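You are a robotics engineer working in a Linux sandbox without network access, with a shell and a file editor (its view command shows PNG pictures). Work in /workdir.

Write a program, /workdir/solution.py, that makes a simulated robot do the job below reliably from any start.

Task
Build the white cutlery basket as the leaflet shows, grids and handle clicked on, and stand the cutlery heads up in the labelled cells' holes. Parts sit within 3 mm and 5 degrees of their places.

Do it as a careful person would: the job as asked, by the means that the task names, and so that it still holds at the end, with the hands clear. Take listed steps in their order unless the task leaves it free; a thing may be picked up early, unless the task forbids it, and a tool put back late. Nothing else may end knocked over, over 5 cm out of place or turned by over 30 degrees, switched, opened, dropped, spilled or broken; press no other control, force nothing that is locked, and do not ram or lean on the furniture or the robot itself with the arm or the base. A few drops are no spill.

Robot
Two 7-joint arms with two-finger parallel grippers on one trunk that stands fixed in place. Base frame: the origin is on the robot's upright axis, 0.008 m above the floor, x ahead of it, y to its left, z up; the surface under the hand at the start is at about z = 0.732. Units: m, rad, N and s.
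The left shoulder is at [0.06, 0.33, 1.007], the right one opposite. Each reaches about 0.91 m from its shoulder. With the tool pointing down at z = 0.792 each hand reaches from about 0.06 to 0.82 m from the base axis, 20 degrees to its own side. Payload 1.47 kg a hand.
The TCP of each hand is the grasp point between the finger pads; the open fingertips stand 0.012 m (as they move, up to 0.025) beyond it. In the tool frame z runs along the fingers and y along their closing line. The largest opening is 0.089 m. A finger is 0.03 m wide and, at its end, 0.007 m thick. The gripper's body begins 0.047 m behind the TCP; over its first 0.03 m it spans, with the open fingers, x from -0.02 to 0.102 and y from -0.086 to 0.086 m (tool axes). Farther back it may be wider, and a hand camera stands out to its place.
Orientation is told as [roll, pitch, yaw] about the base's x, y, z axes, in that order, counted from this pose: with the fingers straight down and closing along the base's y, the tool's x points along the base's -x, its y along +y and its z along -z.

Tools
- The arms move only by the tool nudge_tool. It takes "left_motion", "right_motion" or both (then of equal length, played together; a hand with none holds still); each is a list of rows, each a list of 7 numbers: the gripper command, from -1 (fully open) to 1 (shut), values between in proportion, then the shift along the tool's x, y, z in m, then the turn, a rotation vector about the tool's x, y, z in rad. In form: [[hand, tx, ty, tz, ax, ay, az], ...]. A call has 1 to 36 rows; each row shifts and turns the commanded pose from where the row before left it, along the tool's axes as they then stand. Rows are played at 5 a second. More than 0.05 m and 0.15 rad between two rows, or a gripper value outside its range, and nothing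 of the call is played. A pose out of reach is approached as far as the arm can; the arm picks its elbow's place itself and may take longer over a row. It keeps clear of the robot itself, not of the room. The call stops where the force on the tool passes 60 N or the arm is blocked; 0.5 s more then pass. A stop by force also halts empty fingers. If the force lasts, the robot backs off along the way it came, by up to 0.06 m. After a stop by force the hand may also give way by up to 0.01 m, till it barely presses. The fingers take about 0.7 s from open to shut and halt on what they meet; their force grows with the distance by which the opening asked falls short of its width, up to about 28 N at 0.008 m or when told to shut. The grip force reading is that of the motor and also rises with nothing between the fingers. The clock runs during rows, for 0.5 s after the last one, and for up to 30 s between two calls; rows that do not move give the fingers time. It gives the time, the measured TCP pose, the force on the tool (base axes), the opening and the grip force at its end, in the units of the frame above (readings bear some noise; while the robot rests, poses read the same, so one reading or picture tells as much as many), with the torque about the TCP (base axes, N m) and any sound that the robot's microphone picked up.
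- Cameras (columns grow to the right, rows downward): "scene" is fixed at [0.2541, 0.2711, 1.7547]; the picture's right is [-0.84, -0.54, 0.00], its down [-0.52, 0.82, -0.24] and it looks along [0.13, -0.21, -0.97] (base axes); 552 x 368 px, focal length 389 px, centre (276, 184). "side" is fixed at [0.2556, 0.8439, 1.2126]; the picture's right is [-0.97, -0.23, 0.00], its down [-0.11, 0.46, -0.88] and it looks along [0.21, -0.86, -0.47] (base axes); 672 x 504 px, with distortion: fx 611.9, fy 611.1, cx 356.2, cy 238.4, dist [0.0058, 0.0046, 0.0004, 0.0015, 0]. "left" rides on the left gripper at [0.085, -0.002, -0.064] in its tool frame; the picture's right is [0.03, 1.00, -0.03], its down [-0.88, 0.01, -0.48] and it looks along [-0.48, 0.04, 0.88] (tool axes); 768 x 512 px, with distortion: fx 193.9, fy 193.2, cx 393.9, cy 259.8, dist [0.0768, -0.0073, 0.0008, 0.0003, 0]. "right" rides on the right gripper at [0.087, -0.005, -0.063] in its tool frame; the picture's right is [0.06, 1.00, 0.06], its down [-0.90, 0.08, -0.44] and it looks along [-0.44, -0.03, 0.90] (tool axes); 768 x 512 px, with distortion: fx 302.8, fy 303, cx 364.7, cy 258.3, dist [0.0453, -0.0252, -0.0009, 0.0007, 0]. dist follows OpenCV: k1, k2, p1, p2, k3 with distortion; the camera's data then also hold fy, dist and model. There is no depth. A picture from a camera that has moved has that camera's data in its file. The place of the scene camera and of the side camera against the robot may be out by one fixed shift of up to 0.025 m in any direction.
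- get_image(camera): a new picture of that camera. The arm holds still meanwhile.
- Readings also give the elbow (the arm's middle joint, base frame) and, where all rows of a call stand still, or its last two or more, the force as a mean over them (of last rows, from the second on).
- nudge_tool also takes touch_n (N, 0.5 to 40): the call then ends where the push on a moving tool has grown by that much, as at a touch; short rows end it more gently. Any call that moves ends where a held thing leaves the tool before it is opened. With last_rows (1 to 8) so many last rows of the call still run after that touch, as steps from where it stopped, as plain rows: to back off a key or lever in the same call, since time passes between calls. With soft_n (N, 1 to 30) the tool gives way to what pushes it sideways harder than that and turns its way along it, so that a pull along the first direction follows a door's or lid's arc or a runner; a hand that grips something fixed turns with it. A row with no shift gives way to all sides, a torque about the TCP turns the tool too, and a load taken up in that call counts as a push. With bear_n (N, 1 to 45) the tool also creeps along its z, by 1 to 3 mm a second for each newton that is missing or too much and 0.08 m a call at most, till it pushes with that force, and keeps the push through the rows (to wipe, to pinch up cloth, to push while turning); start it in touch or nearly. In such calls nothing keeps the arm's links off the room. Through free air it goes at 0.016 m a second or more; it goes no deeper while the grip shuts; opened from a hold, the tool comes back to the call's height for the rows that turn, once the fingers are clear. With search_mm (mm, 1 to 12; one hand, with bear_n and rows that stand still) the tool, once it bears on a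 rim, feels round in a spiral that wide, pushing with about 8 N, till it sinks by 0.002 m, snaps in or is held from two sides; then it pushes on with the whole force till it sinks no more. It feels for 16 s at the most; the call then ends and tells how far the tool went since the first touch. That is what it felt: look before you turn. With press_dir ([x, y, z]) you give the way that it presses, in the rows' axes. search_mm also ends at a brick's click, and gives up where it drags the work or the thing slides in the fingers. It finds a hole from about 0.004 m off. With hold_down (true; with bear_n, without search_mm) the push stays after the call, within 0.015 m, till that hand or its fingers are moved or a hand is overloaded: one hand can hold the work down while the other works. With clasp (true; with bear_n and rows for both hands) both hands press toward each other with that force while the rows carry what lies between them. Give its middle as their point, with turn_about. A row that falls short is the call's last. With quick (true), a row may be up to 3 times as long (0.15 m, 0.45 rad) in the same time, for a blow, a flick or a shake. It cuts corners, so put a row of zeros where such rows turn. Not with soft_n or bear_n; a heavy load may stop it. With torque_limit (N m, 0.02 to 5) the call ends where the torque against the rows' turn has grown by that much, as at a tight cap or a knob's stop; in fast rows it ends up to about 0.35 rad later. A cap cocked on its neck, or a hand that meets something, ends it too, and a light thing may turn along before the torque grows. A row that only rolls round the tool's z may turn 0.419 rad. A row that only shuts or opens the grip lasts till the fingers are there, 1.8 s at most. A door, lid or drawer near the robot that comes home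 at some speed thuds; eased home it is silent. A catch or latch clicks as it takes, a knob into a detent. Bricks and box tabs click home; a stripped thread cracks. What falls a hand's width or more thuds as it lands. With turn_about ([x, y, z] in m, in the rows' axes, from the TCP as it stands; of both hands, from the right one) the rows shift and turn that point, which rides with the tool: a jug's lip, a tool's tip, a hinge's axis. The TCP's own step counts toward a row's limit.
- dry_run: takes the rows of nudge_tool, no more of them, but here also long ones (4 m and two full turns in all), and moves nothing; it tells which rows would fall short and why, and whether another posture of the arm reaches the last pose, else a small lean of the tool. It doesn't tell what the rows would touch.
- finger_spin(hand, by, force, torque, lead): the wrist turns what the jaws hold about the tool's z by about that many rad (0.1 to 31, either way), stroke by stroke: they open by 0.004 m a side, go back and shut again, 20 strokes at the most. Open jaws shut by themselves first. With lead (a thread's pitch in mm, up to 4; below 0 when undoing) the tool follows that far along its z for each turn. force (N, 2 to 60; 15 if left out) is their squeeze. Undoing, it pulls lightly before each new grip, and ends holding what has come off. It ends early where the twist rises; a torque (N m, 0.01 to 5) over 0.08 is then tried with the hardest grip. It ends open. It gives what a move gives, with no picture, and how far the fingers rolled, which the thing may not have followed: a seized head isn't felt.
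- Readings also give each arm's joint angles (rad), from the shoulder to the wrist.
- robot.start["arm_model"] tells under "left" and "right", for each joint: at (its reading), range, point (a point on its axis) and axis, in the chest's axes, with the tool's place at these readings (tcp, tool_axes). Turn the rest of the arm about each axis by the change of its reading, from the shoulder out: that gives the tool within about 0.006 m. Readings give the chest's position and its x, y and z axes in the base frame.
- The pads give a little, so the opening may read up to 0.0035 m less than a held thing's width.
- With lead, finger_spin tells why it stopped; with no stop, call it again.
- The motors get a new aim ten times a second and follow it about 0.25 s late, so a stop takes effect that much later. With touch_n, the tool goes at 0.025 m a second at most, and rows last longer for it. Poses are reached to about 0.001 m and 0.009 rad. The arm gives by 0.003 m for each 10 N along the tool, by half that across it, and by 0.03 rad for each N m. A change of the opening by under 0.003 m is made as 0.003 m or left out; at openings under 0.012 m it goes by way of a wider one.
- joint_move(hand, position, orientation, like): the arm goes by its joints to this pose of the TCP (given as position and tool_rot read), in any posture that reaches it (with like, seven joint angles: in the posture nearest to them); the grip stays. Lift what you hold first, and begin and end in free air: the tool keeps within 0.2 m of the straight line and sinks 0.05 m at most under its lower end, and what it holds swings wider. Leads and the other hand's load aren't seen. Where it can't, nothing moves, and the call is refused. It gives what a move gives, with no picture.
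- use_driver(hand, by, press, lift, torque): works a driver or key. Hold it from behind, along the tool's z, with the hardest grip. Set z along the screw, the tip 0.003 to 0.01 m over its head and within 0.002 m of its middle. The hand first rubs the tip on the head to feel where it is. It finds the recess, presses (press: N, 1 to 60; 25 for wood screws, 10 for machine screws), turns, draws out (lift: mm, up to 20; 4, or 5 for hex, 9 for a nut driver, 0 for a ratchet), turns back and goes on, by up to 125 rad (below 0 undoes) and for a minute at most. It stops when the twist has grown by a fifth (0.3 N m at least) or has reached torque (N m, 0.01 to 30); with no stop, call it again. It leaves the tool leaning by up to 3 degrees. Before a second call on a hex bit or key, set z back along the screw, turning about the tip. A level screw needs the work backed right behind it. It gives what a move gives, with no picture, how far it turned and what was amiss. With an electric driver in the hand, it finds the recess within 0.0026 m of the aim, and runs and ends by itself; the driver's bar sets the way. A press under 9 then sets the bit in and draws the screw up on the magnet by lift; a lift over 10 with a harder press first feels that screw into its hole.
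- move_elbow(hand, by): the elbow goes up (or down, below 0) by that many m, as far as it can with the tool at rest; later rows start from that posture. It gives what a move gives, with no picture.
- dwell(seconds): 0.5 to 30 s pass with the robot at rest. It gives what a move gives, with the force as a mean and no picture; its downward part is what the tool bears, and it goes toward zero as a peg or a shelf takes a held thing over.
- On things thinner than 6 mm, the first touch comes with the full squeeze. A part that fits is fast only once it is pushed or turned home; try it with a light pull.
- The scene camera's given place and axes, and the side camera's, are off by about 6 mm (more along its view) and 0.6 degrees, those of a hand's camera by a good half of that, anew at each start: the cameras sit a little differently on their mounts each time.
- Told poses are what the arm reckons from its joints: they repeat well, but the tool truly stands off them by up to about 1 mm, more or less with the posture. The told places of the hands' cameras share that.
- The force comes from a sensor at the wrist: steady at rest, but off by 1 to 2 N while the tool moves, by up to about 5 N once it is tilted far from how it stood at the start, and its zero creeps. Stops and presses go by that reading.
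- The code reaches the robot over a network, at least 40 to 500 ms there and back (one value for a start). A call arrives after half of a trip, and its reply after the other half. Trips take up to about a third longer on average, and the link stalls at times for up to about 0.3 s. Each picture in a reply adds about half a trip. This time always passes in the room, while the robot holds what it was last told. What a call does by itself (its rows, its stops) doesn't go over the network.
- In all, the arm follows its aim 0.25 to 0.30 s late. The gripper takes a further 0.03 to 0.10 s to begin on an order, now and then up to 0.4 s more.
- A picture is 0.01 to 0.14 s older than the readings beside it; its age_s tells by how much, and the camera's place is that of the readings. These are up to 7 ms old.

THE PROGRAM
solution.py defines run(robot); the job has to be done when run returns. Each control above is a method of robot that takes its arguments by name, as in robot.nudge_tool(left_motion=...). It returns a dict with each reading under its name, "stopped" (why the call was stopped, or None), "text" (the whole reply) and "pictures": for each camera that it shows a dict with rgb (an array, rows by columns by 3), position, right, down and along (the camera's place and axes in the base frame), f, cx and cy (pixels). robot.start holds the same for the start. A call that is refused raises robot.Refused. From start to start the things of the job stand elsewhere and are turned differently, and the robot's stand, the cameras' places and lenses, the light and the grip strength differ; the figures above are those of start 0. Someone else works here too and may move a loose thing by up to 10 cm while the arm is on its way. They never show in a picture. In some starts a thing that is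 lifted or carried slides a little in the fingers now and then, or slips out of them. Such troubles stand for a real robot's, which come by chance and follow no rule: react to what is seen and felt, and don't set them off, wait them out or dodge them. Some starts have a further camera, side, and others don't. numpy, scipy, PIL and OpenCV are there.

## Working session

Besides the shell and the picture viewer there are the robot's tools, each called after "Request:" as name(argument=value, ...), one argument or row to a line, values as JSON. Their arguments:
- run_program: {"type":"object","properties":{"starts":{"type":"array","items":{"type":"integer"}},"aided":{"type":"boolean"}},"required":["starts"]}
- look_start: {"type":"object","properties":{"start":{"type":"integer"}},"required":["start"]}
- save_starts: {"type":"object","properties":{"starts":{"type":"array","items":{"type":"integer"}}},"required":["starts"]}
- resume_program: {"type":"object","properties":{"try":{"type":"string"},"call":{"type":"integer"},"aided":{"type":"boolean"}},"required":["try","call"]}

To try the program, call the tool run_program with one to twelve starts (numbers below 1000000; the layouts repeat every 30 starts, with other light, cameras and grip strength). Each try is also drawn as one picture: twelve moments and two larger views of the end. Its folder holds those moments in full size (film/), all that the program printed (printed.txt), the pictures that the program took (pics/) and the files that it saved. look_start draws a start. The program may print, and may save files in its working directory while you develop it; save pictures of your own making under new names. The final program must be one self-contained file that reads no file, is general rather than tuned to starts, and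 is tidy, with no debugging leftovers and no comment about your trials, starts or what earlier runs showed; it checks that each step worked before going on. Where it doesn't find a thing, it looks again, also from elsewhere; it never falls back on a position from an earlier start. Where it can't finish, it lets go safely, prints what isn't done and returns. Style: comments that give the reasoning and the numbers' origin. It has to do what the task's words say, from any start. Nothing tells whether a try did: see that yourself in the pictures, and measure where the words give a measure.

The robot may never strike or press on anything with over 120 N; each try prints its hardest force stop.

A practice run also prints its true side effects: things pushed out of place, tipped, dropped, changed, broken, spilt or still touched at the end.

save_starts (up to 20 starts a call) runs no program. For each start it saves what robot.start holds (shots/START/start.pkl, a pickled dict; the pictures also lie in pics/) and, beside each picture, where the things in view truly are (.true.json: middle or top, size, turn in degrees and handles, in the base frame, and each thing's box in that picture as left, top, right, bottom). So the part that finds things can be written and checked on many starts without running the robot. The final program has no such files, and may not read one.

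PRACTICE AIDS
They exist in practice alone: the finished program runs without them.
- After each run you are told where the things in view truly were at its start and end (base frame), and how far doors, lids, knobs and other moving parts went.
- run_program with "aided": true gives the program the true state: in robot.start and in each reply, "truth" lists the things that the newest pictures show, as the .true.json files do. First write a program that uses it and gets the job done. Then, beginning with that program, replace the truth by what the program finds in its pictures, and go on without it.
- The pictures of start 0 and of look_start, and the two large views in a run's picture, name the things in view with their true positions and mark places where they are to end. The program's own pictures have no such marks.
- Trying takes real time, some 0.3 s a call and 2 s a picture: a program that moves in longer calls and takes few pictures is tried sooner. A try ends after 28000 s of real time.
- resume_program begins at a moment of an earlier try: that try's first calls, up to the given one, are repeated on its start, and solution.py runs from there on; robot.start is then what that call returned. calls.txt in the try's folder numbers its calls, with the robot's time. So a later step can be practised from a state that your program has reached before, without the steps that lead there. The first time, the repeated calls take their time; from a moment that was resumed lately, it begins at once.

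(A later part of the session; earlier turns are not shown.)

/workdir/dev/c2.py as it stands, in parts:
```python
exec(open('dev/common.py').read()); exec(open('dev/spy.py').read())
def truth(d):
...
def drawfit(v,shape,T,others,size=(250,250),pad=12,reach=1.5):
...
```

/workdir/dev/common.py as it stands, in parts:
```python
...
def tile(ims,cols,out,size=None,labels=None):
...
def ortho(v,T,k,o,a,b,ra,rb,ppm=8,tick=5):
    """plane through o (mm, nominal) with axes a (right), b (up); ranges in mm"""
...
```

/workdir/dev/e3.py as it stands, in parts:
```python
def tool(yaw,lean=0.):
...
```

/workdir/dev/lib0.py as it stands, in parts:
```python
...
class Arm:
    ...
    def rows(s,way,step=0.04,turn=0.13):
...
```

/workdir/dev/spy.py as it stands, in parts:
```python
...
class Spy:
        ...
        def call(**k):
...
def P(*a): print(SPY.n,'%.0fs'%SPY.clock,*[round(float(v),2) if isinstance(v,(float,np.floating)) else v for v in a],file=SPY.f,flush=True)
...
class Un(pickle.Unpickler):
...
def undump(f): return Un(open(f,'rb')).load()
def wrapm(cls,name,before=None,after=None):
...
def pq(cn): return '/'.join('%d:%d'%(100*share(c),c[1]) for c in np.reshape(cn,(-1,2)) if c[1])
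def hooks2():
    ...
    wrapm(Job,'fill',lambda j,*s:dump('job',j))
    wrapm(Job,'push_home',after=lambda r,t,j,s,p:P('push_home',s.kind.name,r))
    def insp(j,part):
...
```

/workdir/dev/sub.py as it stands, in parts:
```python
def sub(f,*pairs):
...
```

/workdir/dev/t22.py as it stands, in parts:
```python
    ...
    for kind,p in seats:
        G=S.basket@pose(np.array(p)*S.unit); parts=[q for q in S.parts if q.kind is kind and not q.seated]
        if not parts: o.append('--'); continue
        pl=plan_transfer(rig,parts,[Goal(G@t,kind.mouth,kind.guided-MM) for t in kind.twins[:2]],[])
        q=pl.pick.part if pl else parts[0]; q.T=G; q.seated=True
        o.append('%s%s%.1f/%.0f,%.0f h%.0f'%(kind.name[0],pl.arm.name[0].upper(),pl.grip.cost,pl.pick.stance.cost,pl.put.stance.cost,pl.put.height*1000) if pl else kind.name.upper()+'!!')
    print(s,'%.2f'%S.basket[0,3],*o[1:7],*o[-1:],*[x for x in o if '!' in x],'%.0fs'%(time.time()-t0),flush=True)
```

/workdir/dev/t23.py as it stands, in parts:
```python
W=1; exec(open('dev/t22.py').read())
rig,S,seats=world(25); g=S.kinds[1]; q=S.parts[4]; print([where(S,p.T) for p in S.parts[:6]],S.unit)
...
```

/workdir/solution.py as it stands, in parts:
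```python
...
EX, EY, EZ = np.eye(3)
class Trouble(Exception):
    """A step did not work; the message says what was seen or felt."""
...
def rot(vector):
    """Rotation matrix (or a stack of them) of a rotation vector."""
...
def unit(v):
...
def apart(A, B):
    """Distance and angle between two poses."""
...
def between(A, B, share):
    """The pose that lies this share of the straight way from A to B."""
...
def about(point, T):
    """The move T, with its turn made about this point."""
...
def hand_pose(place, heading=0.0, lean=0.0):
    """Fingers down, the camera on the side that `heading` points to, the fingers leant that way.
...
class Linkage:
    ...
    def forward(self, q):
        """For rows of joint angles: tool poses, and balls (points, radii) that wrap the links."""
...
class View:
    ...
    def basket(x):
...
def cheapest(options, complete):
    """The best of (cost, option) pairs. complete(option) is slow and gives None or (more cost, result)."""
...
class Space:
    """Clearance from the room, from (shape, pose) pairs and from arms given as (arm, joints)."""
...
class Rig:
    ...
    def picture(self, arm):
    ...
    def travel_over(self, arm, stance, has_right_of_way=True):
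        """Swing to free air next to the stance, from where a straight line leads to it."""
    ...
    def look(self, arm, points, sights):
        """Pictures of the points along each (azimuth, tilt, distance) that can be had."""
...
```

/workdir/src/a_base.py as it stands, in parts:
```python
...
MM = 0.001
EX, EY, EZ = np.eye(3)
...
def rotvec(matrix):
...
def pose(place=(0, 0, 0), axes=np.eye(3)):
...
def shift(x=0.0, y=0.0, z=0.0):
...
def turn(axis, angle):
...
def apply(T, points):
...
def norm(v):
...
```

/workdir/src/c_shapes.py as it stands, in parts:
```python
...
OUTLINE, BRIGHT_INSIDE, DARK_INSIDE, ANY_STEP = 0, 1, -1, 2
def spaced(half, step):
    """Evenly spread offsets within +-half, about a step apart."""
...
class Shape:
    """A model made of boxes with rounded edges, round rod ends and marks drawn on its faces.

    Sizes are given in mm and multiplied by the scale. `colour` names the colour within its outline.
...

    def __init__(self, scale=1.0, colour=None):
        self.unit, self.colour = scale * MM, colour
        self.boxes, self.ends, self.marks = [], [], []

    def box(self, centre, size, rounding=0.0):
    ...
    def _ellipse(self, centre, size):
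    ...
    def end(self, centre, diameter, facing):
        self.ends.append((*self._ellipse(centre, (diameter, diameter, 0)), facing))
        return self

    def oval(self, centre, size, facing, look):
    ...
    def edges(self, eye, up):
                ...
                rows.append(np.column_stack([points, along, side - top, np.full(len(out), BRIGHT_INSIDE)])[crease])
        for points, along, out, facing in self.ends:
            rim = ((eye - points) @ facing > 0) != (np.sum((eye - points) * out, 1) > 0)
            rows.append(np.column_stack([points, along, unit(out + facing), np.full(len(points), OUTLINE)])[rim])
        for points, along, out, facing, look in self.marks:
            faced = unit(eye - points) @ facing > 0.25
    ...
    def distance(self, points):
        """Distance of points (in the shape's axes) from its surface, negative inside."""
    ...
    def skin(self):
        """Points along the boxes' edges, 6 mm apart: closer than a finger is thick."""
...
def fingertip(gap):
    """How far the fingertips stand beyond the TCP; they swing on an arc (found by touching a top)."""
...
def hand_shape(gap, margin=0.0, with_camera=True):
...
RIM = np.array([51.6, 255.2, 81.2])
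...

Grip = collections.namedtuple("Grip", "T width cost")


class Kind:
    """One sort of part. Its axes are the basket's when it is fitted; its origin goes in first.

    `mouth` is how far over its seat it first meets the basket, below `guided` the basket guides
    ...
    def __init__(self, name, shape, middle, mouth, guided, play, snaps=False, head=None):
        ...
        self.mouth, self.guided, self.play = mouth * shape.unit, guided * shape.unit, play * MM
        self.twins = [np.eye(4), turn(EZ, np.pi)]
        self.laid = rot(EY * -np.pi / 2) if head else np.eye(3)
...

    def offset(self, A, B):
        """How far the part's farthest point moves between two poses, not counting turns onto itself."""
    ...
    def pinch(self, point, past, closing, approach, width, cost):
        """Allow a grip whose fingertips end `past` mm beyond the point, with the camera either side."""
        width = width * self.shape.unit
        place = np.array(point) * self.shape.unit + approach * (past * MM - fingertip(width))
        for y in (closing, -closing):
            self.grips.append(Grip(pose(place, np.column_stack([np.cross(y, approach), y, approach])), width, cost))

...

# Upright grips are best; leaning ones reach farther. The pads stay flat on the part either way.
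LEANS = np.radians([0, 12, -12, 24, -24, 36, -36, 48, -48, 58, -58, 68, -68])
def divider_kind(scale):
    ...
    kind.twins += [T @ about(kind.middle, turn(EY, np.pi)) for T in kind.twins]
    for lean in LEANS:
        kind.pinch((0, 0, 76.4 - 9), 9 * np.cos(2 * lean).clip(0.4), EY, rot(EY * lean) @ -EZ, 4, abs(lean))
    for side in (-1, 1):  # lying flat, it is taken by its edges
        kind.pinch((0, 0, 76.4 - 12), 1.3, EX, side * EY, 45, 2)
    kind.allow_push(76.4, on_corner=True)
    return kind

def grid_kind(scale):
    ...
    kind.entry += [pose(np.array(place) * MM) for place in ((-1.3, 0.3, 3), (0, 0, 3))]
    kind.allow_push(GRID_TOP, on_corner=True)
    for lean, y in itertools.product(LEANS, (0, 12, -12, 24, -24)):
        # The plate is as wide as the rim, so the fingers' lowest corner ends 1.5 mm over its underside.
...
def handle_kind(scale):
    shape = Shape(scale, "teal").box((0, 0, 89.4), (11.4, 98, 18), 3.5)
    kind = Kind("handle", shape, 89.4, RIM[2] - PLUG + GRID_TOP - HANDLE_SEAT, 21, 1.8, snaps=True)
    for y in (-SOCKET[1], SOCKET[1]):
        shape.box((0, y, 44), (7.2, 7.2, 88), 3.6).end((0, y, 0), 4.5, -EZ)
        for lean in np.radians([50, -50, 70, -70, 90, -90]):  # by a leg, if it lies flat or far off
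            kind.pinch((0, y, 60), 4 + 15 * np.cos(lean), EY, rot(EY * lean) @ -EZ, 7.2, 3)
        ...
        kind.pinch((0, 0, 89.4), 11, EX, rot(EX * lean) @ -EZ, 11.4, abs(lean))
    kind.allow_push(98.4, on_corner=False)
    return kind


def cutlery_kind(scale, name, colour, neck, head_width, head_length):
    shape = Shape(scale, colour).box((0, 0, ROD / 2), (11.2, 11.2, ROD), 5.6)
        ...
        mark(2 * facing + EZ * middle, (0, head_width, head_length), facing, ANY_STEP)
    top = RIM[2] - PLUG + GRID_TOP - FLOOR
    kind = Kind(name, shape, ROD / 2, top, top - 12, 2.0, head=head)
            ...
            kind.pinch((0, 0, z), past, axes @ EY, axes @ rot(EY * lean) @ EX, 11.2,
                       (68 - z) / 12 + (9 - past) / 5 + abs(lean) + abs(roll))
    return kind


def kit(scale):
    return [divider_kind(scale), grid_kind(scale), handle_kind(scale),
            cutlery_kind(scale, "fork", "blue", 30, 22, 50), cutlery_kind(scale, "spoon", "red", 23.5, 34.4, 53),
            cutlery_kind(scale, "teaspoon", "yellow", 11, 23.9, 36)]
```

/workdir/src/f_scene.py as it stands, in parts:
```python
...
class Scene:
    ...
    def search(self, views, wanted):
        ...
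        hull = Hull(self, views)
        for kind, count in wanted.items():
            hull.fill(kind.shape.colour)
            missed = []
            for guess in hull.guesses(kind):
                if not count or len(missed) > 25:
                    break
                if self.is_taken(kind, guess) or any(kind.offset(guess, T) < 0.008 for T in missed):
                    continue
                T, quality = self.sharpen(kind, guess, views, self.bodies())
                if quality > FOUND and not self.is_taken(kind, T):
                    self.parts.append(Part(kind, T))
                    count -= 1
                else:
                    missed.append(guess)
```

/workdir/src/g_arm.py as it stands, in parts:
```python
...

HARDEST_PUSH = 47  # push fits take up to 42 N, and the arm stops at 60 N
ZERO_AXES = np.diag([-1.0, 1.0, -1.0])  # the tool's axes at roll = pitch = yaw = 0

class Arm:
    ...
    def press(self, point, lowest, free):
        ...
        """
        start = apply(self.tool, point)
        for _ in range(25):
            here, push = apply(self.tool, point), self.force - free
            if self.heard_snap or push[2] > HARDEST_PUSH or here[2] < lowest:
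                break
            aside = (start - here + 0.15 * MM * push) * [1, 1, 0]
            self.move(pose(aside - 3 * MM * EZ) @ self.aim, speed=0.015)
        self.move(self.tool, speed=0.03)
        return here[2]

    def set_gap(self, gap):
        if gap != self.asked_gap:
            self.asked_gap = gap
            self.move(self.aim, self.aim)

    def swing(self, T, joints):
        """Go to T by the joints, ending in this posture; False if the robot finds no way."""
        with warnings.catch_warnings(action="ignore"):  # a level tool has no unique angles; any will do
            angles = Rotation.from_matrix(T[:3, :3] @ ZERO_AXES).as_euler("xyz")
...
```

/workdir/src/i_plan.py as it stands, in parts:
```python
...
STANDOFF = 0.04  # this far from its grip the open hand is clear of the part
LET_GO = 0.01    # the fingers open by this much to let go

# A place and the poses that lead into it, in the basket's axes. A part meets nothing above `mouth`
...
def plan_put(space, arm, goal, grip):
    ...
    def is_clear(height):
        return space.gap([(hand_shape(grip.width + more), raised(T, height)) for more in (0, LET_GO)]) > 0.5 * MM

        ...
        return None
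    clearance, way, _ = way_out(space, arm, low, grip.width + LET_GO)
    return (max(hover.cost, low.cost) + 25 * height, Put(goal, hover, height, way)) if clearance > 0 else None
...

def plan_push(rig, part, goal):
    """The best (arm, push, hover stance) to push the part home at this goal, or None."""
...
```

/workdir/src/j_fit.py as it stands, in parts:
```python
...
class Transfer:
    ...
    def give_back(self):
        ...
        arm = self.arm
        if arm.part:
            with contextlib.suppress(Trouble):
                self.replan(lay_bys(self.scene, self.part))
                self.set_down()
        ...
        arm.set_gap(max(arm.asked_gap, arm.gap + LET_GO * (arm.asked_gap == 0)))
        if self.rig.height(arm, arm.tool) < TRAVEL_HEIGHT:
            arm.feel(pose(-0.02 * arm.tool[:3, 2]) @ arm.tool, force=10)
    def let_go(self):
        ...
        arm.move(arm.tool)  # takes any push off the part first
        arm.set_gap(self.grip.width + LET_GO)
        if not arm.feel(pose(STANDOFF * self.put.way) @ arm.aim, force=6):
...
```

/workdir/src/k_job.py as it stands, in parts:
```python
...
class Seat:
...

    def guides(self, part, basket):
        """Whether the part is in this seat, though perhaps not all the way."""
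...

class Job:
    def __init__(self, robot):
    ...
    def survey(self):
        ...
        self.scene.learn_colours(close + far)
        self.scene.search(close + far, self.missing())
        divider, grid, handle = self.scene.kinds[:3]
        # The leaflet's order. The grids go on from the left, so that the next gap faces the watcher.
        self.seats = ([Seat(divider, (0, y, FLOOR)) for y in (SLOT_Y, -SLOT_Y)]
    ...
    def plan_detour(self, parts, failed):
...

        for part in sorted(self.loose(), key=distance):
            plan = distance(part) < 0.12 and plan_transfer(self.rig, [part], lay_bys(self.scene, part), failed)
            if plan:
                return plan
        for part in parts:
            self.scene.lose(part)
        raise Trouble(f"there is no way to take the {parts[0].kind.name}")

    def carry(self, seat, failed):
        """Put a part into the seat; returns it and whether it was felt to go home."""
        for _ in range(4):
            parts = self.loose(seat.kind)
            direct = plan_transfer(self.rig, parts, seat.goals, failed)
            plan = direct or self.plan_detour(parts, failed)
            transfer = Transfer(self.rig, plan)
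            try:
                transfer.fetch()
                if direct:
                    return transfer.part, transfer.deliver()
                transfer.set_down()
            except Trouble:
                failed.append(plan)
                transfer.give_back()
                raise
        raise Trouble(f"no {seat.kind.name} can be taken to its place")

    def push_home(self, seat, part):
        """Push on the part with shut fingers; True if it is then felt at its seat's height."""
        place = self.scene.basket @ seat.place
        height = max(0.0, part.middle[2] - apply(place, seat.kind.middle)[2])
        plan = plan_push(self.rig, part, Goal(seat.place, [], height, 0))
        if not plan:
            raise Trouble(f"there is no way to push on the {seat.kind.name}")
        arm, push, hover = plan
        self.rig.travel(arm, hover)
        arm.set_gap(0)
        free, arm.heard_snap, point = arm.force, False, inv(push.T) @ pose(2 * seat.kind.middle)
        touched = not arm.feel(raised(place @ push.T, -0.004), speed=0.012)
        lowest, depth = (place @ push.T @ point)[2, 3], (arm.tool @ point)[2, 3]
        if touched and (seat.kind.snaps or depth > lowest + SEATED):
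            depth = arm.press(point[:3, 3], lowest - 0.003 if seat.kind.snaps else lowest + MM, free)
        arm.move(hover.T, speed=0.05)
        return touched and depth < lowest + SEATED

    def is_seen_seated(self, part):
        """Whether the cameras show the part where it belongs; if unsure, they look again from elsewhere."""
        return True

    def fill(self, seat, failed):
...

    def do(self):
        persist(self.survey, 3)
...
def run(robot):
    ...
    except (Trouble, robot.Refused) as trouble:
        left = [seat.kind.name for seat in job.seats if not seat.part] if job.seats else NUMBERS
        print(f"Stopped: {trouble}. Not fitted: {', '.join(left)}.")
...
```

```bash
cd /workdir && cat > dev/t26.py <<'EOF'
exec(open('dev/c2.py').read())
ims=[];L=[]
for d in sys.argv[1:]:
  for f in sorted(glob.glob(d+'/st/*insp.pkl')):
    S,V,p,tr=undump(f); k=p.kind; ts=[t for n,x in tr for t in x if t['name'].split()[-1]==k.name]; t=min(ts,key=lambda t:norm(np.array(t['centre'])-p.middle)) if ts else {}
    c=S.register(V); others=S.bodies(p)
    if not k.head:
        T,cn=fit_pose(k.shape,p.T,V,others,(4,2,1.2),[0.002]*3+[0.02]*3,pose(k.middle)); D=inv(p.T)@T
        print(f[-12:-9],k.name,'reg %.2f'%share(c),pq(cn),(apply(D,k.middle)-k.middle)*1000,np.degrees(rotvec(D)),'%.1f'%(k.offset(T,p.T)*1000)); continue
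    W=copy.copy(k.shape); W.marks=k.head.marks; piv=shift(z=k.guided); R=[]; t0=time.time()
    for a,b in ((0,0),(.12,0),(-.12,0),(0,.12),(0,-.12)):
        for y in (0,0.4,-0.4):
            T,cn=fit_pose(W,p.T@piv@turn((a,b,0),1)@turn(EZ,y)@inv(piv),V,others,(5,3,1.5,1),(0.001,0.001,0.002,0.05,0.05,0.3),piv); R.append((share(cn),T,cn))
    q,T,cn=max(R,key=lambda r:r[0]); D=inv(p.T@piv)@T@piv
    print(f[-12:-9],k.name,'reg %.2f'%share(c),pq(cn),'first %.2f'%R[0][0],D[:3,3]*1000,np.degrees(rotvec(D)),'true',t.get('tilt'),round(t['yaw']+90-np.degrees(rotvec(S.basket)[2])),'%.1fs'%(time.time()-t0))
    W.skin=np.vstack([k.head.skin,[[0,0,0.085]]])
    for v in V: ims.append(drawfit(v,W,T,others,(150,200),8)); L.append(f[-12:-9])
tile(ims,8,'v/a.png',(150,200),L)
EOF
python dev/t26.py runs/019_start12 runs/019_start0 runs/019_start9
```

```text
085 divider reg 0.97 32:19/72:28 [-0.92  0.48 -0.26] [ 0.01 -0.01 -0.04] 1.1
112 divider reg 0.98 22:19/74:29 [-0.92  0.5  -0.01] [0.39 0.38 0.08] 1.4
148 grid reg 0.93 86:148/95:121 [ 0.83 -0.65 -0.51] [-0.15 -0.06 -0.29] 1.4
182 grid reg 0.89 90:167/86:145 [ 0.46  0.47 -0.63] [-0.48  0.29  0.06] 1.3
222 grid reg 0.82 86:136/93:155 [ 0.07 -0.96  0.84] [-0.45  0.55 -0.1 ] 1.7
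254 handle reg 0.95 82:86/93:117 [-0.08  0.64  0.2 ] [-0.24 -0.06 -0.05] 0.8
285 fork reg 0.84 67:59/62:79 first 0.64 [-0.44  1.08 -1.28] [ 0.62  0.62 -2.59] true 0 -22 0.4s
312 fork reg 0.86 70:60/63:81 first 0.68 [ 0.43  0.12 -1.13] [-0.1   2.38  8.68] true 0 4 0.4s
340 spoon reg 0.87 79:37/84:52 first 0.84 [-0.32  0.47 -0.72] [-0.02  0.87 -5.14] true 0 -5 0.3s
371 spoon reg 0.91 75:37/82:53 first 0.83 [ 0.46  0.78 -0.54] [-0.01  0.63 -2.22] true 0 -3 0.3s
399 teaspoon reg 0.89 66:27/79:43 first 0.57 [ 0.14 -0.28 -1.72] [-0.02 -7.01 -2.49] true 8 -1 0.4s
512 teaspoon reg 0.88 62:27/82:40 first 0.38 [-0.31  0.93 -2.22] [-3.25 -6.58 -0.89] true 9 0 0.4s
087 divider reg 0.98 43:21/64:28 [-1.07 -1.24  1.01] [ 0.38  0.27 -0.04] 2.0
114 divider reg 0.97 64:34/70:29 [-0.9  -0.53  0.31] [ 0.16 -0.14 -0.17] 1.3
145 grid reg 0.95 95:158/89:138 [ 0.44  0.11 -0.67] [-0.32  0.17 -0.08] 1.1
178 grid reg 0.96 96:138/75:143 [ 0.2  -0.11 -0.06] [ 0.17  0.31 -0.11] 0.4
211 grid reg 0.81 85:127/81:168 [-0.22 -0.02  0.36] [0.66 0.42 0.48] 1.2
241 handle reg 0.90 73:78/93:113 [-0.44  0.02  0.32] [-0.11 -0.08  0.08] 0.6
268 fork reg 0.84 76:50/62:82 first 0.70 [ 0.21 -0.29 -0.22] [-0.06  0.77  4.47] true 0 -4 0.4s
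295 fork reg 0.88 61:48/69:80 first 0.66 [ 0.63  1.69 -3.31] [  1.74  -5.99 -17.78] true 0 4 0.4s
322 spoon reg 0.92 70:31/60:36 first 0.61 [0.53 0.36 0.54] [-1.01  0.72 -1.97] true 0 2 0.4s
349 spoon reg 0.95 80:30/54:36 first 0.69 [ 0.12 -0.87  0.21] [-0.1   0.59 -6.42] true 0 -6 0.4s
377 teaspoon reg 0.96 70:22/80:30 first 0.81 [ 0.79 -0.57 -1.1 ] [ 0.15 -8.57 -2.97] true 8 0 0.3s
404 teaspoon reg 0.91 64:18/84:32 first 0.83 [-0.17 -0.03 -1.32] [ -3.85  -6.67 -24.15] true 7 -26 0.3s
109 divider reg 0.96 52:19/43:10 [0.27 0.4  0.2 ] [ 0.19  0.07 -0.  ] 0.6
136 divider reg 0.98 49:35/60:14 [-1.23 -0.97  0.34] [-0.84 -0.07  0.72] 2.2
177 grid reg 0.88 91:155/94:114 [ 0.32 -0.34 -0.34] [-0.08  0.34 -0.06] 0.7
214 grid reg 0.96 95:154/95:129 [ 0.06 -0.09 -0.47] [-0.68 -0.21  0.01] 1.1
254 grid reg 0.82 88:154/86:115 [ 1.1  -0.1   0.16] [0.49 0.11 0.05] 1.2
```

View /workdir/v/a.png

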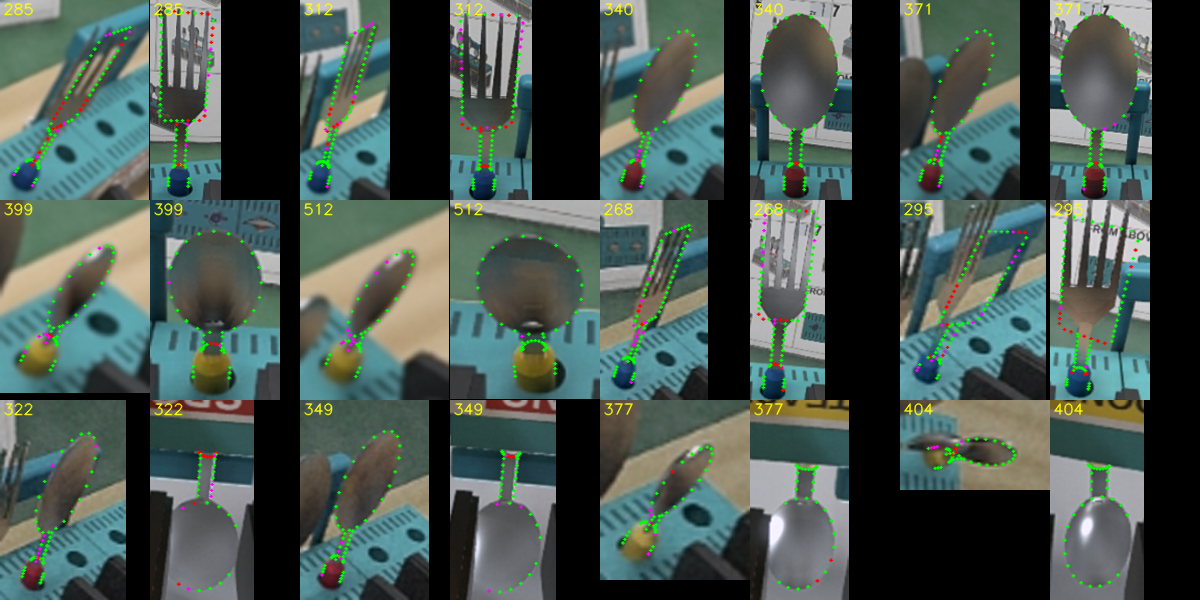

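```bash
cd /workdir && cat > dev/t27.py <<'EOF'
exec(open('dev/c2.py').read())
ims=[]
for f in ('019_start12/st/312','019_start0/st/268'):
    S,V,p,tr=undump(f'runs/{f}_insp.pkl'); S.register(V)
    ims.append(ortho(V[1],p.T,S.unit/MM,(0,0,0),EY,EZ,(-20,20),(95,192),7))
S,V,w=undump('runs/019_start12/st/059_search.pkl'); j=undump('runs/019_start12/st/254_job.pkl'); p=[p for p in j.scene.parts if p.kind.name=='fork'][0]
V=sorted(V,key=lambda v:-v.shows(apply(p.T,p.kind.head.skin)).mean()*v.focal[0]/norm(v.T[:3,3]-p.middle))
for v in V[:2]: ims.append(ortho(v,p.T,S.unit/MM,(0,0,0),EY,EZ,(-20,20),(95,192),7))
tile(ims,4,'v/a.png')
EOF
python dev/t27.py
```

```text
(no output)
```

View /workdir/v/a.png

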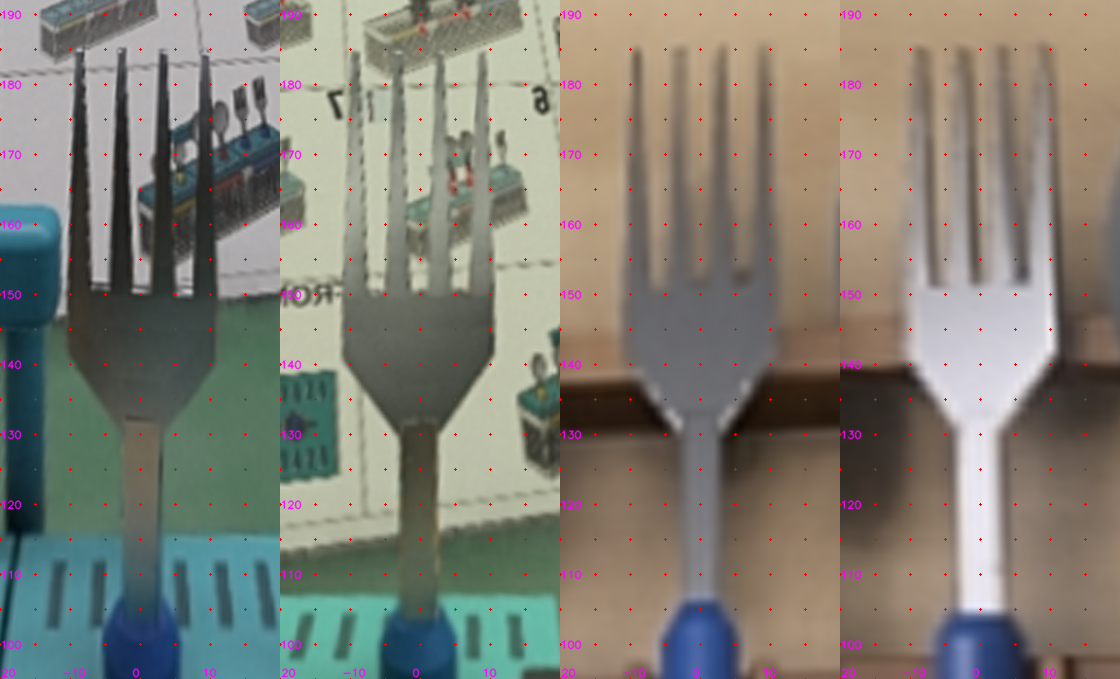

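```bash
cd /workdir && PYTHONPATH=dev python - <<'EOF'
from sub import sub
sub('src/c_shapes.py',
'''    """A model made of boxes with rounded edges, round rod ends and marks drawn on its faces.
''','''    """A model made of boxes with rounded edges, rims of rods and plates, and marks drawn on its faces.
''',
'self.boxes, self.ends, self.marks = [], [], []','self.boxes, self.rims, self.marks = [], [], []',
'''        self.ends.append((*self._ellipse(centre, (diameter, diameter, 0)), facing))
        return self
''','''        self.rims.append((*self._ellipse(centre, (diameter, diameter, 0)), facing, OUTLINE))
        return self

    def plate(self, outline, thickness):
        """A bare metal plate across x; its outline is given upward as (half width, z)."""
        for (a, b), side, facing in itertools.product(itertools.pairwise(outline), (-1, 1), (EX, -EX)):
            a, b = (facing * thickness / 2 + (0, side * y, z) for y, z in (a, b))
            points = (a + b) / 2 + np.outer(spaced(norm(b - a) / 2, 3), unit(b - a))
            along = unit(b - a) + 0 * points
            self.rims.append((points * self.unit, along, side * np.cross(along, EX), facing, ANY_STEP))
''',
'''        for points, along, out, facing in self.ends:
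            rim = ((eye - points) @ facing > 0) != (np.sum((eye - points) * out, 1) > 0)
            rows.append(np.column_stack([points, along, unit(out + facing), np.full(len(points), OUTLINE)])[rim])
''','''        for points, along, out, facing, look in self.rims:
            rim = ((eye - points) @ facing > 0) != (np.sum((eye - points) * out, 1) > 0)
            rows.append(np.column_stack([points, along, unit(out + facing), np.full(len(points), look)])[rim])
''',
'''Grip = collections.namedtuple("Grip", "T width cost")''','''# The tool's pose in the part's axes, and the fingers' opening on the part and when they let it go.
Grip = collections.namedtuple("Grip", "T width release cost")''',
('        self.twins = [np.eye(4), turn(EZ, np.pi)]','    def offset'),'''        self.whole = copy.copy(shape)
        self.whole.rims = shape.rims + (head.rims if head else [])
        self.twins = [np.eye(4), turn(EZ, np.pi)]
        self.laid = FLAT if head else np.eye(3)
        self.rests = [self.laid]  # the ways in which it can be put down, best first
        self.grips, self.finishes, self.entry = [], [], []

''',
'''

class Kind:''','''
FLAT = rot(EY * -np.pi / 2)


class Kind:''',
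('        for y in (closing, -closing):\n            self.grips','# Upright grips'),'''        release = width + (0.018 if self.head else 0.01)  # a falling head has to pass between the fingers
        return [Grip(pose(place, np.column_stack([np.cross(y, approach), y, approach])), width, release, cost)
                for y in (closing, -closing)]

    def pushes(self, top, on_corner):
        """Shut fingers on the part's top, with the middle of their ends or with their lowest corner."""
        return [Grip(hand_pose(EZ * top * self.shape.unit, 0, lean)
                     @ shift(0.015 * np.sign(lean) * on_corner, 0, -fingertip(0)), 0, 0, abs(lean)) for lean in LEANS[:7]]


''',
'''"""Allow a grip whose fingertips end `past` mm beyond the point, with the camera either side."""''','''"""Grips whose fingertips end `past` mm beyond the point, with the camera on either side."""''',
'    kind.allow_push(76.4, on_corner=True)\n','    kind.finishes, kind.rests = kind.pushes(76.4, on_corner=True), [rot(EX * np.pi / 2), kind.laid]\n',
'    kind.allow_push(GRID_TOP, on_corner=True)\n','''    kind.finishes = kind.pushes(GRID_TOP, on_corner=True)
    kind.rests += [rot(EX * np.pi / 2), rot(EX * -np.pi / 2)]  # on end: halfway from upside down
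''',
('        for lean in np.radians([50, -50, 70','    for lean in LEANS:\n        kind.pinch((0, 0, 89.4)'),'''        # Lying flat or far off, it is taken by a leg, with the fingers' corner 3.2 mm past its axis.
        for side, (z, lean) in itertools.product((-1, 1), ((76, 0), (76, 0.25), (76, 0.5), (74, 0.8), (40, 0))):
            approach, along = (np.array([side, 1, 1]) * (rot(EY * lean) @ way) for way in (EX, EZ))
            kind.pinch((3.2 * side, y, z) - 15 * along, 0, EY, approach, 7.2, 3 + abs(lean - 0.25))
''',
'    kind.allow_push(98.4, on_corner=False)\n','    kind.finishes, kind.rests = kind.pushes(98.4, on_corner=False), [FLAT, FLAT.T, kind.laid]\n',
('def cutlery_kind','    top = RIM[2] - PLUG + GRID_TOP - FLOOR'),'''def cutlery_kind(scale, name, colour, outline, edge):
    """A round handle, a flat neck and a head with this outline and thickness at its edge."""
    shape = Shape(scale, colour).box((0, 0, ROD / 2), (11.2, 11.2, ROD), 5.6)
    shape.end((0, 0, 0), 7, -EZ).end((0, 0, ROD), 7, EZ)
    head, (_, start), (half, end) = Shape(scale), outline[0], np.max(outline, axis=0)
    head.box((0, 0, (ROD + start) / 2), (2, 5.4, start - ROD)).plate([(2.7, ROD + 2), (2.7, start)], 2)
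    head.box((0, 0, (start + end) / 2), (4, 2 * half, end - start)).plate(outline, edge)
''',
('''                       (68 - z) / 12''',None),'''                                     (68 - z) / 12 + (9 - past) / 5 + abs(lean) + abs(roll))
    # Once it stands in its hole, fingers that shut on the head's faces turn it square.
    for gap, y, lean in itertools.product((44, 32, 22), (0, -7), [*LEANS, 1.4, -1.4]):
        grips = kind.pinch((0, y, (start + end) / 2), 8, EX, rot(EX * lean) @ -EZ, gap, abs(lean) + (44 - gap - y) / 25)
        kind.finishes += [grip._replace(release=grip.width) for grip in grips]
    return kind


def kit(scale):
    def bowl(start, width, length):
        return [(width / 2 * np.sin(a), start + length / 2 * (1 - np.cos(a))) for a in np.linspace(0.2, np.pi, 16)]

    return [divider_kind(scale), grid_kind(scale), handle_kind(scale),
            cutlery_kind(scale, "fork", "blue", [(2.7, 130.5), (10.8, 141), (10.8, 150), (9.7, 184.5)], 2),
            cutlery_kind(scale, "spoon", "red", bowl(128, 34.4, 53), 1),
            cutlery_kind(scale, "teaspoon", "yellow", bowl(115.5, 23.9, 36), 1)]
''')
s=open('src/c_shapes.py').read().replace('  kind.pinch(','  kind.grips += kind.pinch(')
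s=s.replace('''    kind = Kind("handle", shape, 89.4, RIM[2] - PLUG + GRID_TOP - HANDLE_SEAT, 21, 1.8, snaps=True)
    for y in (-SOCKET[1], SOCKET[1]):
        shape.box((0, y, 44), (7.2, 7.2, 88), 3.6).end((0, y, 0), 4.5, -EZ)
''','''    legs = (-SOCKET[1], SOCKET[1])
    for y in legs:
        shape.box((0, y, 44), (7.2, 7.2, 88), 3.6).end((0, y, 0), 4.5, -EZ)
    kind = Kind("handle", shape, 89.4, RIM[2] - PLUG + GRID_TOP - HANDLE_SEAT, 21, 1.8, snaps=True)
''').replace('''        # Lying flat or far off, it is taken by a leg, with the fingers' corner 3.2 mm past its axis.
        for side, (z, lean) in itertools.product((-1, 1), ((76, 0), (76, 0.25), (76, 0.5), (74, 0.8), (40, 0))):
            approach, along = (np.array([side, 1, 1]) * (rot(EY * lean) @ way) for way in (EX, EZ))
            kind''','''    # Lying flat or far off, it is taken by a leg, with the fingers' corner 3.2 mm past its axis.
    for y, side, (z, lean) in itertools.product(legs, (-1, 1), ((76, 0), (76, 0.25), (76, 0.5), (74, 0.8), (40, 0))):
        approach, along = (np.array([side, 1, 1]) * (rot(EY * lean) @ way) for way in (EX, EZ))
        kind''')
open('src/c_shapes.py','w').write(s)
sub('src/f_scene.py',('        for kind, count in wanted.items():\n            hull.fill',None),'''        for kind, count in wanted.items():
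            while count and (found := self._search_kind(hull, kind, count)):
                count -= found  # one part may have hidden its neighbour, so look again without it

    def _search_kind(self, hull, kind, count):
        hull.fill(kind.shape.colour)
        found, missed = 0, []
        for guess in hull.guesses(kind):
            if found == count or len(missed) > 25:
                break
            if self.is_taken(kind, guess) or any(kind.offset(guess, T) < 0.008 for T in missed):
                continue
            T, quality = self.sharpen(kind, guess, hull.views, self.bodies())
            if quality > FOUND and not self.is_taken(kind, T):
                self.parts.append(Part(kind, T))
                found += 1
            else:
                missed.append(guess)
        return found
''')
sub('src/g_arm.py','HARDEST_PUSH = 47  # push fits take up to 42 N, and the arm stops at 60 N\n','',
('        start = apply(self.tool, point)\n','    def set_gap'),'''        start = apply(self.tool, point)
        for _ in range(20):
            here, push = apply(self.tool, point), self.force - free
            if self.heard_snap or here[2] < lowest or push[2] > 25:
                break
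            aside = (start - here + 0.15 * MM * push) * [1, 1, 0]
            self.move(pose(aside - 3 * MM * EZ) @ self.aim, speed=0.015)
        # Push fits take up to 42 N. An arm left pushing that hard counts as blocked, so the rest is
        # done in strokes that come back within the call.
        give = (self.aim - self.tool)[:3, 3] / max(push[2], 25)
        for force in (35, 42, 50):
            if not self.heard_snap and apply(self.tool, point)[2] > lowest and (self.force - free)[2] > 15:
                self.move(*3 * [pose(give * (force - push[2])) @ self.aim], self.aim, speed=0.02)
        self.move(self.tool, speed=0.03)
        return apply(self.tool, point)[2]

''',
'''    def swing(self, T, joints):
        """Go to T by the joints, ending in this posture; False if the robot finds no way."""
''','''    def swing(self, T, joints, splits=2):
        """Go to T by the joints, ending in this posture; False if the robot finds no way."""
        # The robot takes no way that bows out by 0.2 m or sags by 0.05 m, so such a one is split.
        halfway = (self.joints + joints) / 2
        middle = self.linkage.forward(halfway)[0][0]
        bow, sag = apart(middle, between(self.tool, T, 0.5))[0], min(self.tool[2, 3], T[2, 3]) - middle[2, 3]
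        if splits and (bow > 0.13 or sag > 0.03):
            return self.swing(middle, halfway, splits - 1) and self.swing(T, joints, splits - 1)
''')
sub('src/i_plan.py','LET_GO = 0.01    # the fingers open by this much to let go\n','',
'[(hand_shape(grip.width + more), raised(T, height)) for more in (0, LET_GO)]','[(hand_shape(gap), raised(T, height)) for gap in (grip.width, grip.release)]',
'way_out(space, arm, low, grip.width + LET_GO)','way_out(space, arm, low, grip.release)',
('def plan_push',None),'''def plan_finish(rig, part, goal):
    """The best (arm, grip, stance over it) for the last touch to a part that is in its seat."""
    def complete(option):
        put = plan_put(space, option[0], goal, option[1])
        return put and (put[0], (*option, put[1].stance))

    space = Space(rig.scene, rig.scene.bodies(part))
    plan = cheapest(((grip.cost, (arm, grip)) for arm in rig.arms for grip in part.kind.finishes), complete)
    if not plan:
        raise Trouble(f"no hand can get at the {part.kind.name} in its seat")
    return plan


def lay_bys(scene, part, rest):
    """Goals on the board's front half with room for the part and the fingers, handiest first."""
    kind, others = part.kind, np.vstack([apply(T, shape.skin) for shape, T in scene.bodies()])
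    goals = []
    for y, yaw in itertools.product(sorted(range(-80, 321, 40), key=abs), np.pi / 2 * np.array([0, 2, 1, 3])):
        T = pose(np.array([-125, y, 0]) * scene.unit, rot(EZ * yaw) @ rest) @ pose(-kind.shape.skin.mean(0))
        T = raised(T, -apply(T, kind.shape.skin)[:, 2].min())
        if all(shape.distance(apply(inv(at), others)).min() > 0.02 for shape, at in part.bodies(scene.basket @ T)):
            goals.append(Goal(T, [], 0.01, 0.007))
    return goals[:12]
''')
sub('src/j_fit.py','arm.set_gap(self.grip.width + LET_GO)','arm.set_gap(self.grip.release)',
('        if arm.part:\n            with contextlib.suppress(Trouble):\n                self.replan','        if self.rig.height(arm, arm.tool)'),'''        for rest in self.kind.rests:
            with contextlib.suppress(Trouble):
                if arm.part:
                    self.replan(lay_bys(self.scene, self.part, rest))
                    self.set_down()
        with contextlib.suppress(Trouble):
            if arm.part:
                arm.feel(raised(arm.aim, -0.015 - self.rig.height(arm, arm.aim)), force=3, speed=0.012)
                self.let_go()
        arm.set_gap(arm.asked_gap or max(arm.gap + 0.006, self.grip.release))
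''')
sub('src/k_job.py',
('    def guides(','class Job'),'''    def height(self, basket):
        """How far the part is over its seat."""
        return self.part.middle[2] - apply(basket @ self.place, self.kind.middle)[2]


''',
('        for part in sorted(self.loose(), key=distance)','        for part in parts:\n            self.scene.lose'),'''        for part in sorted(self.loose(), key=distance):
            for rest in part.kind.rests if distance(part) < 0.12 else ():
                if plan := plan_transfer(self.rig, [part], lay_bys(self.scene, part, rest), failed):
                    return plan
''',
('    def carry(','    def do(self)'),'''    def carry(self, seat, failed):
        """Put a part into the seat. True if it was felt or heard to go home."""
        self.find_parts(seat.kind)
        for _ in range(4):
            parts = self.loose(seat.kind)
            direct = plan_transfer(self.rig, parts, seat.goals, failed)
            plan = direct or self.plan_detour(parts, failed)
            transfer = Transfer(self.rig, plan)
            try:
                transfer.fetch()
                if direct:
                    home, seat.part = transfer.deliver(), transfer.part
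                    return home
                transfer.set_down()
            except Trouble:
                failed.append(plan)
                transfer.give_back()
                if direct and norm((transfer.part.T - transfer.goal)[:2, 3]) < 0.005:
                    seat.part = transfer.part  # it left the hand right over its seat, so it may be in it
                else:
                    self.scene.lose(transfer.part)
                raise
        raise Trouble(f"no {seat.kind.name} can be taken to its place")

    def vacate(self, seat):
        self.scene.lose(seat.part)
        seat.part = None
        raise Trouble(f"the {seat.kind.name} is not in its place")

    def locate(self, seat):
        """Find the part at its seat in both cameras or, failing that, from other places."""
        def fit(start):
            return fit_pose(kind.whole, place @ pivot @ start @ inv(pivot), views, scene.bodies(part), (5, 3, 1.5, 1),
                            (0.001, 0.001, 0.002, 0.05, 0.05, 0.3), pivot)

        scene, kind, part, pivot = self.scene, seat.kind, seat.part, shift(z=seat.kind.guided)
        if kind.head:  # it stands on its flat foot, or else it leans by 7 degrees against the hole's edge
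            leans = [np.eye(4)] + [turn(rot(EZ * angle) @ EX, 0.12) for angle in spaced(np.pi, 0.8)]
            starts = [lean @ turn(EZ, yaw) for lean in leans for yaw in (0, 0.5, -0.5)]
        else:
            starts = [shift(z=height) for height in np.arange(0, kind.guided + 0.004, 0.005)]
        views = [self.rig.picture(arm) for arm in self.rig.arms]
        for arm in (None, *self.rig.arms):
            views += self.rig.look(arm, part.middle[None] + 0.05 * EZ, [(0.6, 0.9, 0.2)]) if arm else []
            scene.register(views)
            place = scene.basket @ seat.place
            T, counts = max(map(fit, starts), key=lambda fit: share(fit[1]))
            if share(counts) > FOUND:
                part.T = T
                return
        self.vacate(seat)

    def push_home(self, seat):
        """Push on the part with shut fingers; True if it is then felt at its seat's height."""
        place = self.scene.basket @ seat.place
        arm, push, hover = plan_finish(self.rig, seat.part, Goal(seat.place, [], max(0, seat.height(self.scene.basket)), 0))
        self.rig.travel_over(arm, hover)
        arm.set_gap(0)
        free, arm.heard_snap, point = arm.force, False, EZ * fingertip(0)
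        touched = not arm.feel(hover.T, raised(place @ push.T, -0.006), speed=0.015)
        level, depth = (apply(T, point)[2] for T in (place @ push.T, arm.tool))
        if touched and seat.kind.snaps:
            depth = arm.press(point, level - 0.004, free)
        arm.move(hover.T, speed=0.05)
        return level - 0.004 < depth < level + SEATED

    def square(self, seat):
        """Pinch a head by its faces and stand the piece upright."""
        place = self.scene.basket @ seat.place
        arm, grip, hover = plan_finish(self.rig, seat.part, Goal(seat.place, [], 0.04, 0))
        # The pads turn the head and take out a lean toward them; one along them has to be followed.
        hole, axis = EZ * seat.kind.guided, place[:3, :3].T @ seat.part.T[:3, 2]
        leaning = place @ about(hole, turn(EX, -axis[1] * (abs(axis[1]) > 0.04))) @ grip.T
        self.rig.travel_over(arm, hover)
        arm.set_gap(grip.width)
        if arm.move(hover.T, speed=0.1) and arm.feel(leaning):
            arm.set_gap(0)
            arm.feel(place @ grip.T, speed=0.015)
            arm.set_gap(grip.width)
        arm.move(hover.T, speed=0.05)

    def stand_upright(self, seat):
        """A piece that drops into its hole may spin or tip, so square it till it is seen to be right."""
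        self.locate(seat)
        for _ in range(3):
            self.square(seat)
            self.locate(seat)
            off = np.degrees(rotvec(inv(self.scene.basket @ seat.place) @ seat.part.T))
            if norm(off[:2]) < 4 and abs(off[2]) < 5:
                return
        print(f"A {seat.kind.name} still looks {norm(off):.0f} degrees askew.")

    def drive_home(self, seat, home):
        """A divider is hidden in its slot, so it is checked by touch alone; the rest also by sight."""
        def is_seen_within(height):
            self.locate(seat)
            over = seat.height(self.scene.basket)
            return over < height and seat.kind.offset(seat.part.T, raised(self.scene.basket @ seat.place, over)) < 0.004

        if not home and (not seat.kind.snaps or is_seen_within(seat.kind.guided + MM)):
            home = self.push_home(seat)
        if not home or seat.kind.snaps and not is_seen_within(SEATED):
            self.vacate(seat)

    def fill(self, seat, failed):
        if not self.scene.sure:
            self.find_basket()
        home = not seat.part and self.carry(seat, failed)
        if seat.kind.head:
            self.stand_upright(seat)
        else:
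            self.drive_home(seat, home)
        seat.part.T, seat.part.seated = self.scene.basket @ seat.place, True

''','if not seat.part] if job.seats','if not (seat.part and seat.part.seated)] if job.seats',
'''        self.scene.search(close + far, self.missing())
''','''        self.scene.search(close + far, self.missing())
        self.scene.lost += list(self.scene.point([(-80, 220, 20), (-80, -260, 20)]))  # for what is still missing
''')
sub('dev/spy.py',("    wrapm(Job,'push_home'",None),'''    wrapm(Job,'push_home',after=lambda r,t,j,s:P('push_home',s.kind.name,r))
    def loc(r,t,j,s):
        D=inv(j.scene.basket@s.place)@s.part.T; ts=[t for n,x in SPY.truths[-2:] for t in x if t['name'].split()[-1]==s.kind.name]; q=min(ts,key=lambda t:norm(np.array(t['centre'])-s.part.middle)) if ts else None
        P('locate',s.kind.name,((apply(D,EZ*s.kind.guided)-EZ*s.kind.guided)*1000).round(1),np.degrees(rotvec(D)).round(1),pq(max(C,key=lambda c:share(c[2][1]))[2][1]),q and ('true',q.get('tilt'),round((q['yaw']+180-np.degrees(rotvec(j.scene.basket)[2]))%180-90)),'cpu',t)
    wrapm(Job,'locate',lambda j,s:(C.clear(),globals().__setitem__('TR',s)),loc)
    wrapm(None,'plan_finish',after=lambda r,t,*a:P(' finish',r[0].name,r[1].cost,r[1].width*1000,'cpu',t))
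''')
sub('dev/t22.py',"G=S.basket@pose(np.array(p)*S.unit);","seat=Seat(kind,p); G=S.basket@seat.place;","[Goal(G@t,kind.mouth,kind.guided-MM) for t in kind.twins[:2]]","seat.goals",
"q.seated=True\n","""q.seated=True
        try: f=plan_finish(rig,q,Goal(seat.place,[],0.04 if kind.head else 0.01,0)); F.append('%s%.1f/%.0f'%(f[0].name[0].upper(),f[1].cost,f[1].width*1000))
        except Trouble: F.append('NONE!')
""","o=[];","o=[]; F=[];","*o[1:7],*o[-1:],","*o[5:7],*F[6:],*[i for i,x in enumerate(F) if '!' in x],")
EOF
cat src/*.py dev/spy.py dev/e10.py > solution.py; python -c "import solution"; cat dev/par.sh; dev/par.sh dev/t22.py 0 1 4 5 9 13 14 20 25 7 11 21
```

```text
# par.sh script args... : split args over two processes
s=$1; shift; n=$(( ($#+1)/2 )); export OMP_NUM_THREADS=1 OPENBLAS_NUM_THREADS=1
python3 $s ${@:1:$n} > /tmp/o1 2>&1 & python3 $s ${@:$((n+1))} > /tmp/o2 2>&1; wait; cat /tmp/o1 /tmp/o2bash: dev/par.sh: Permission denied
```

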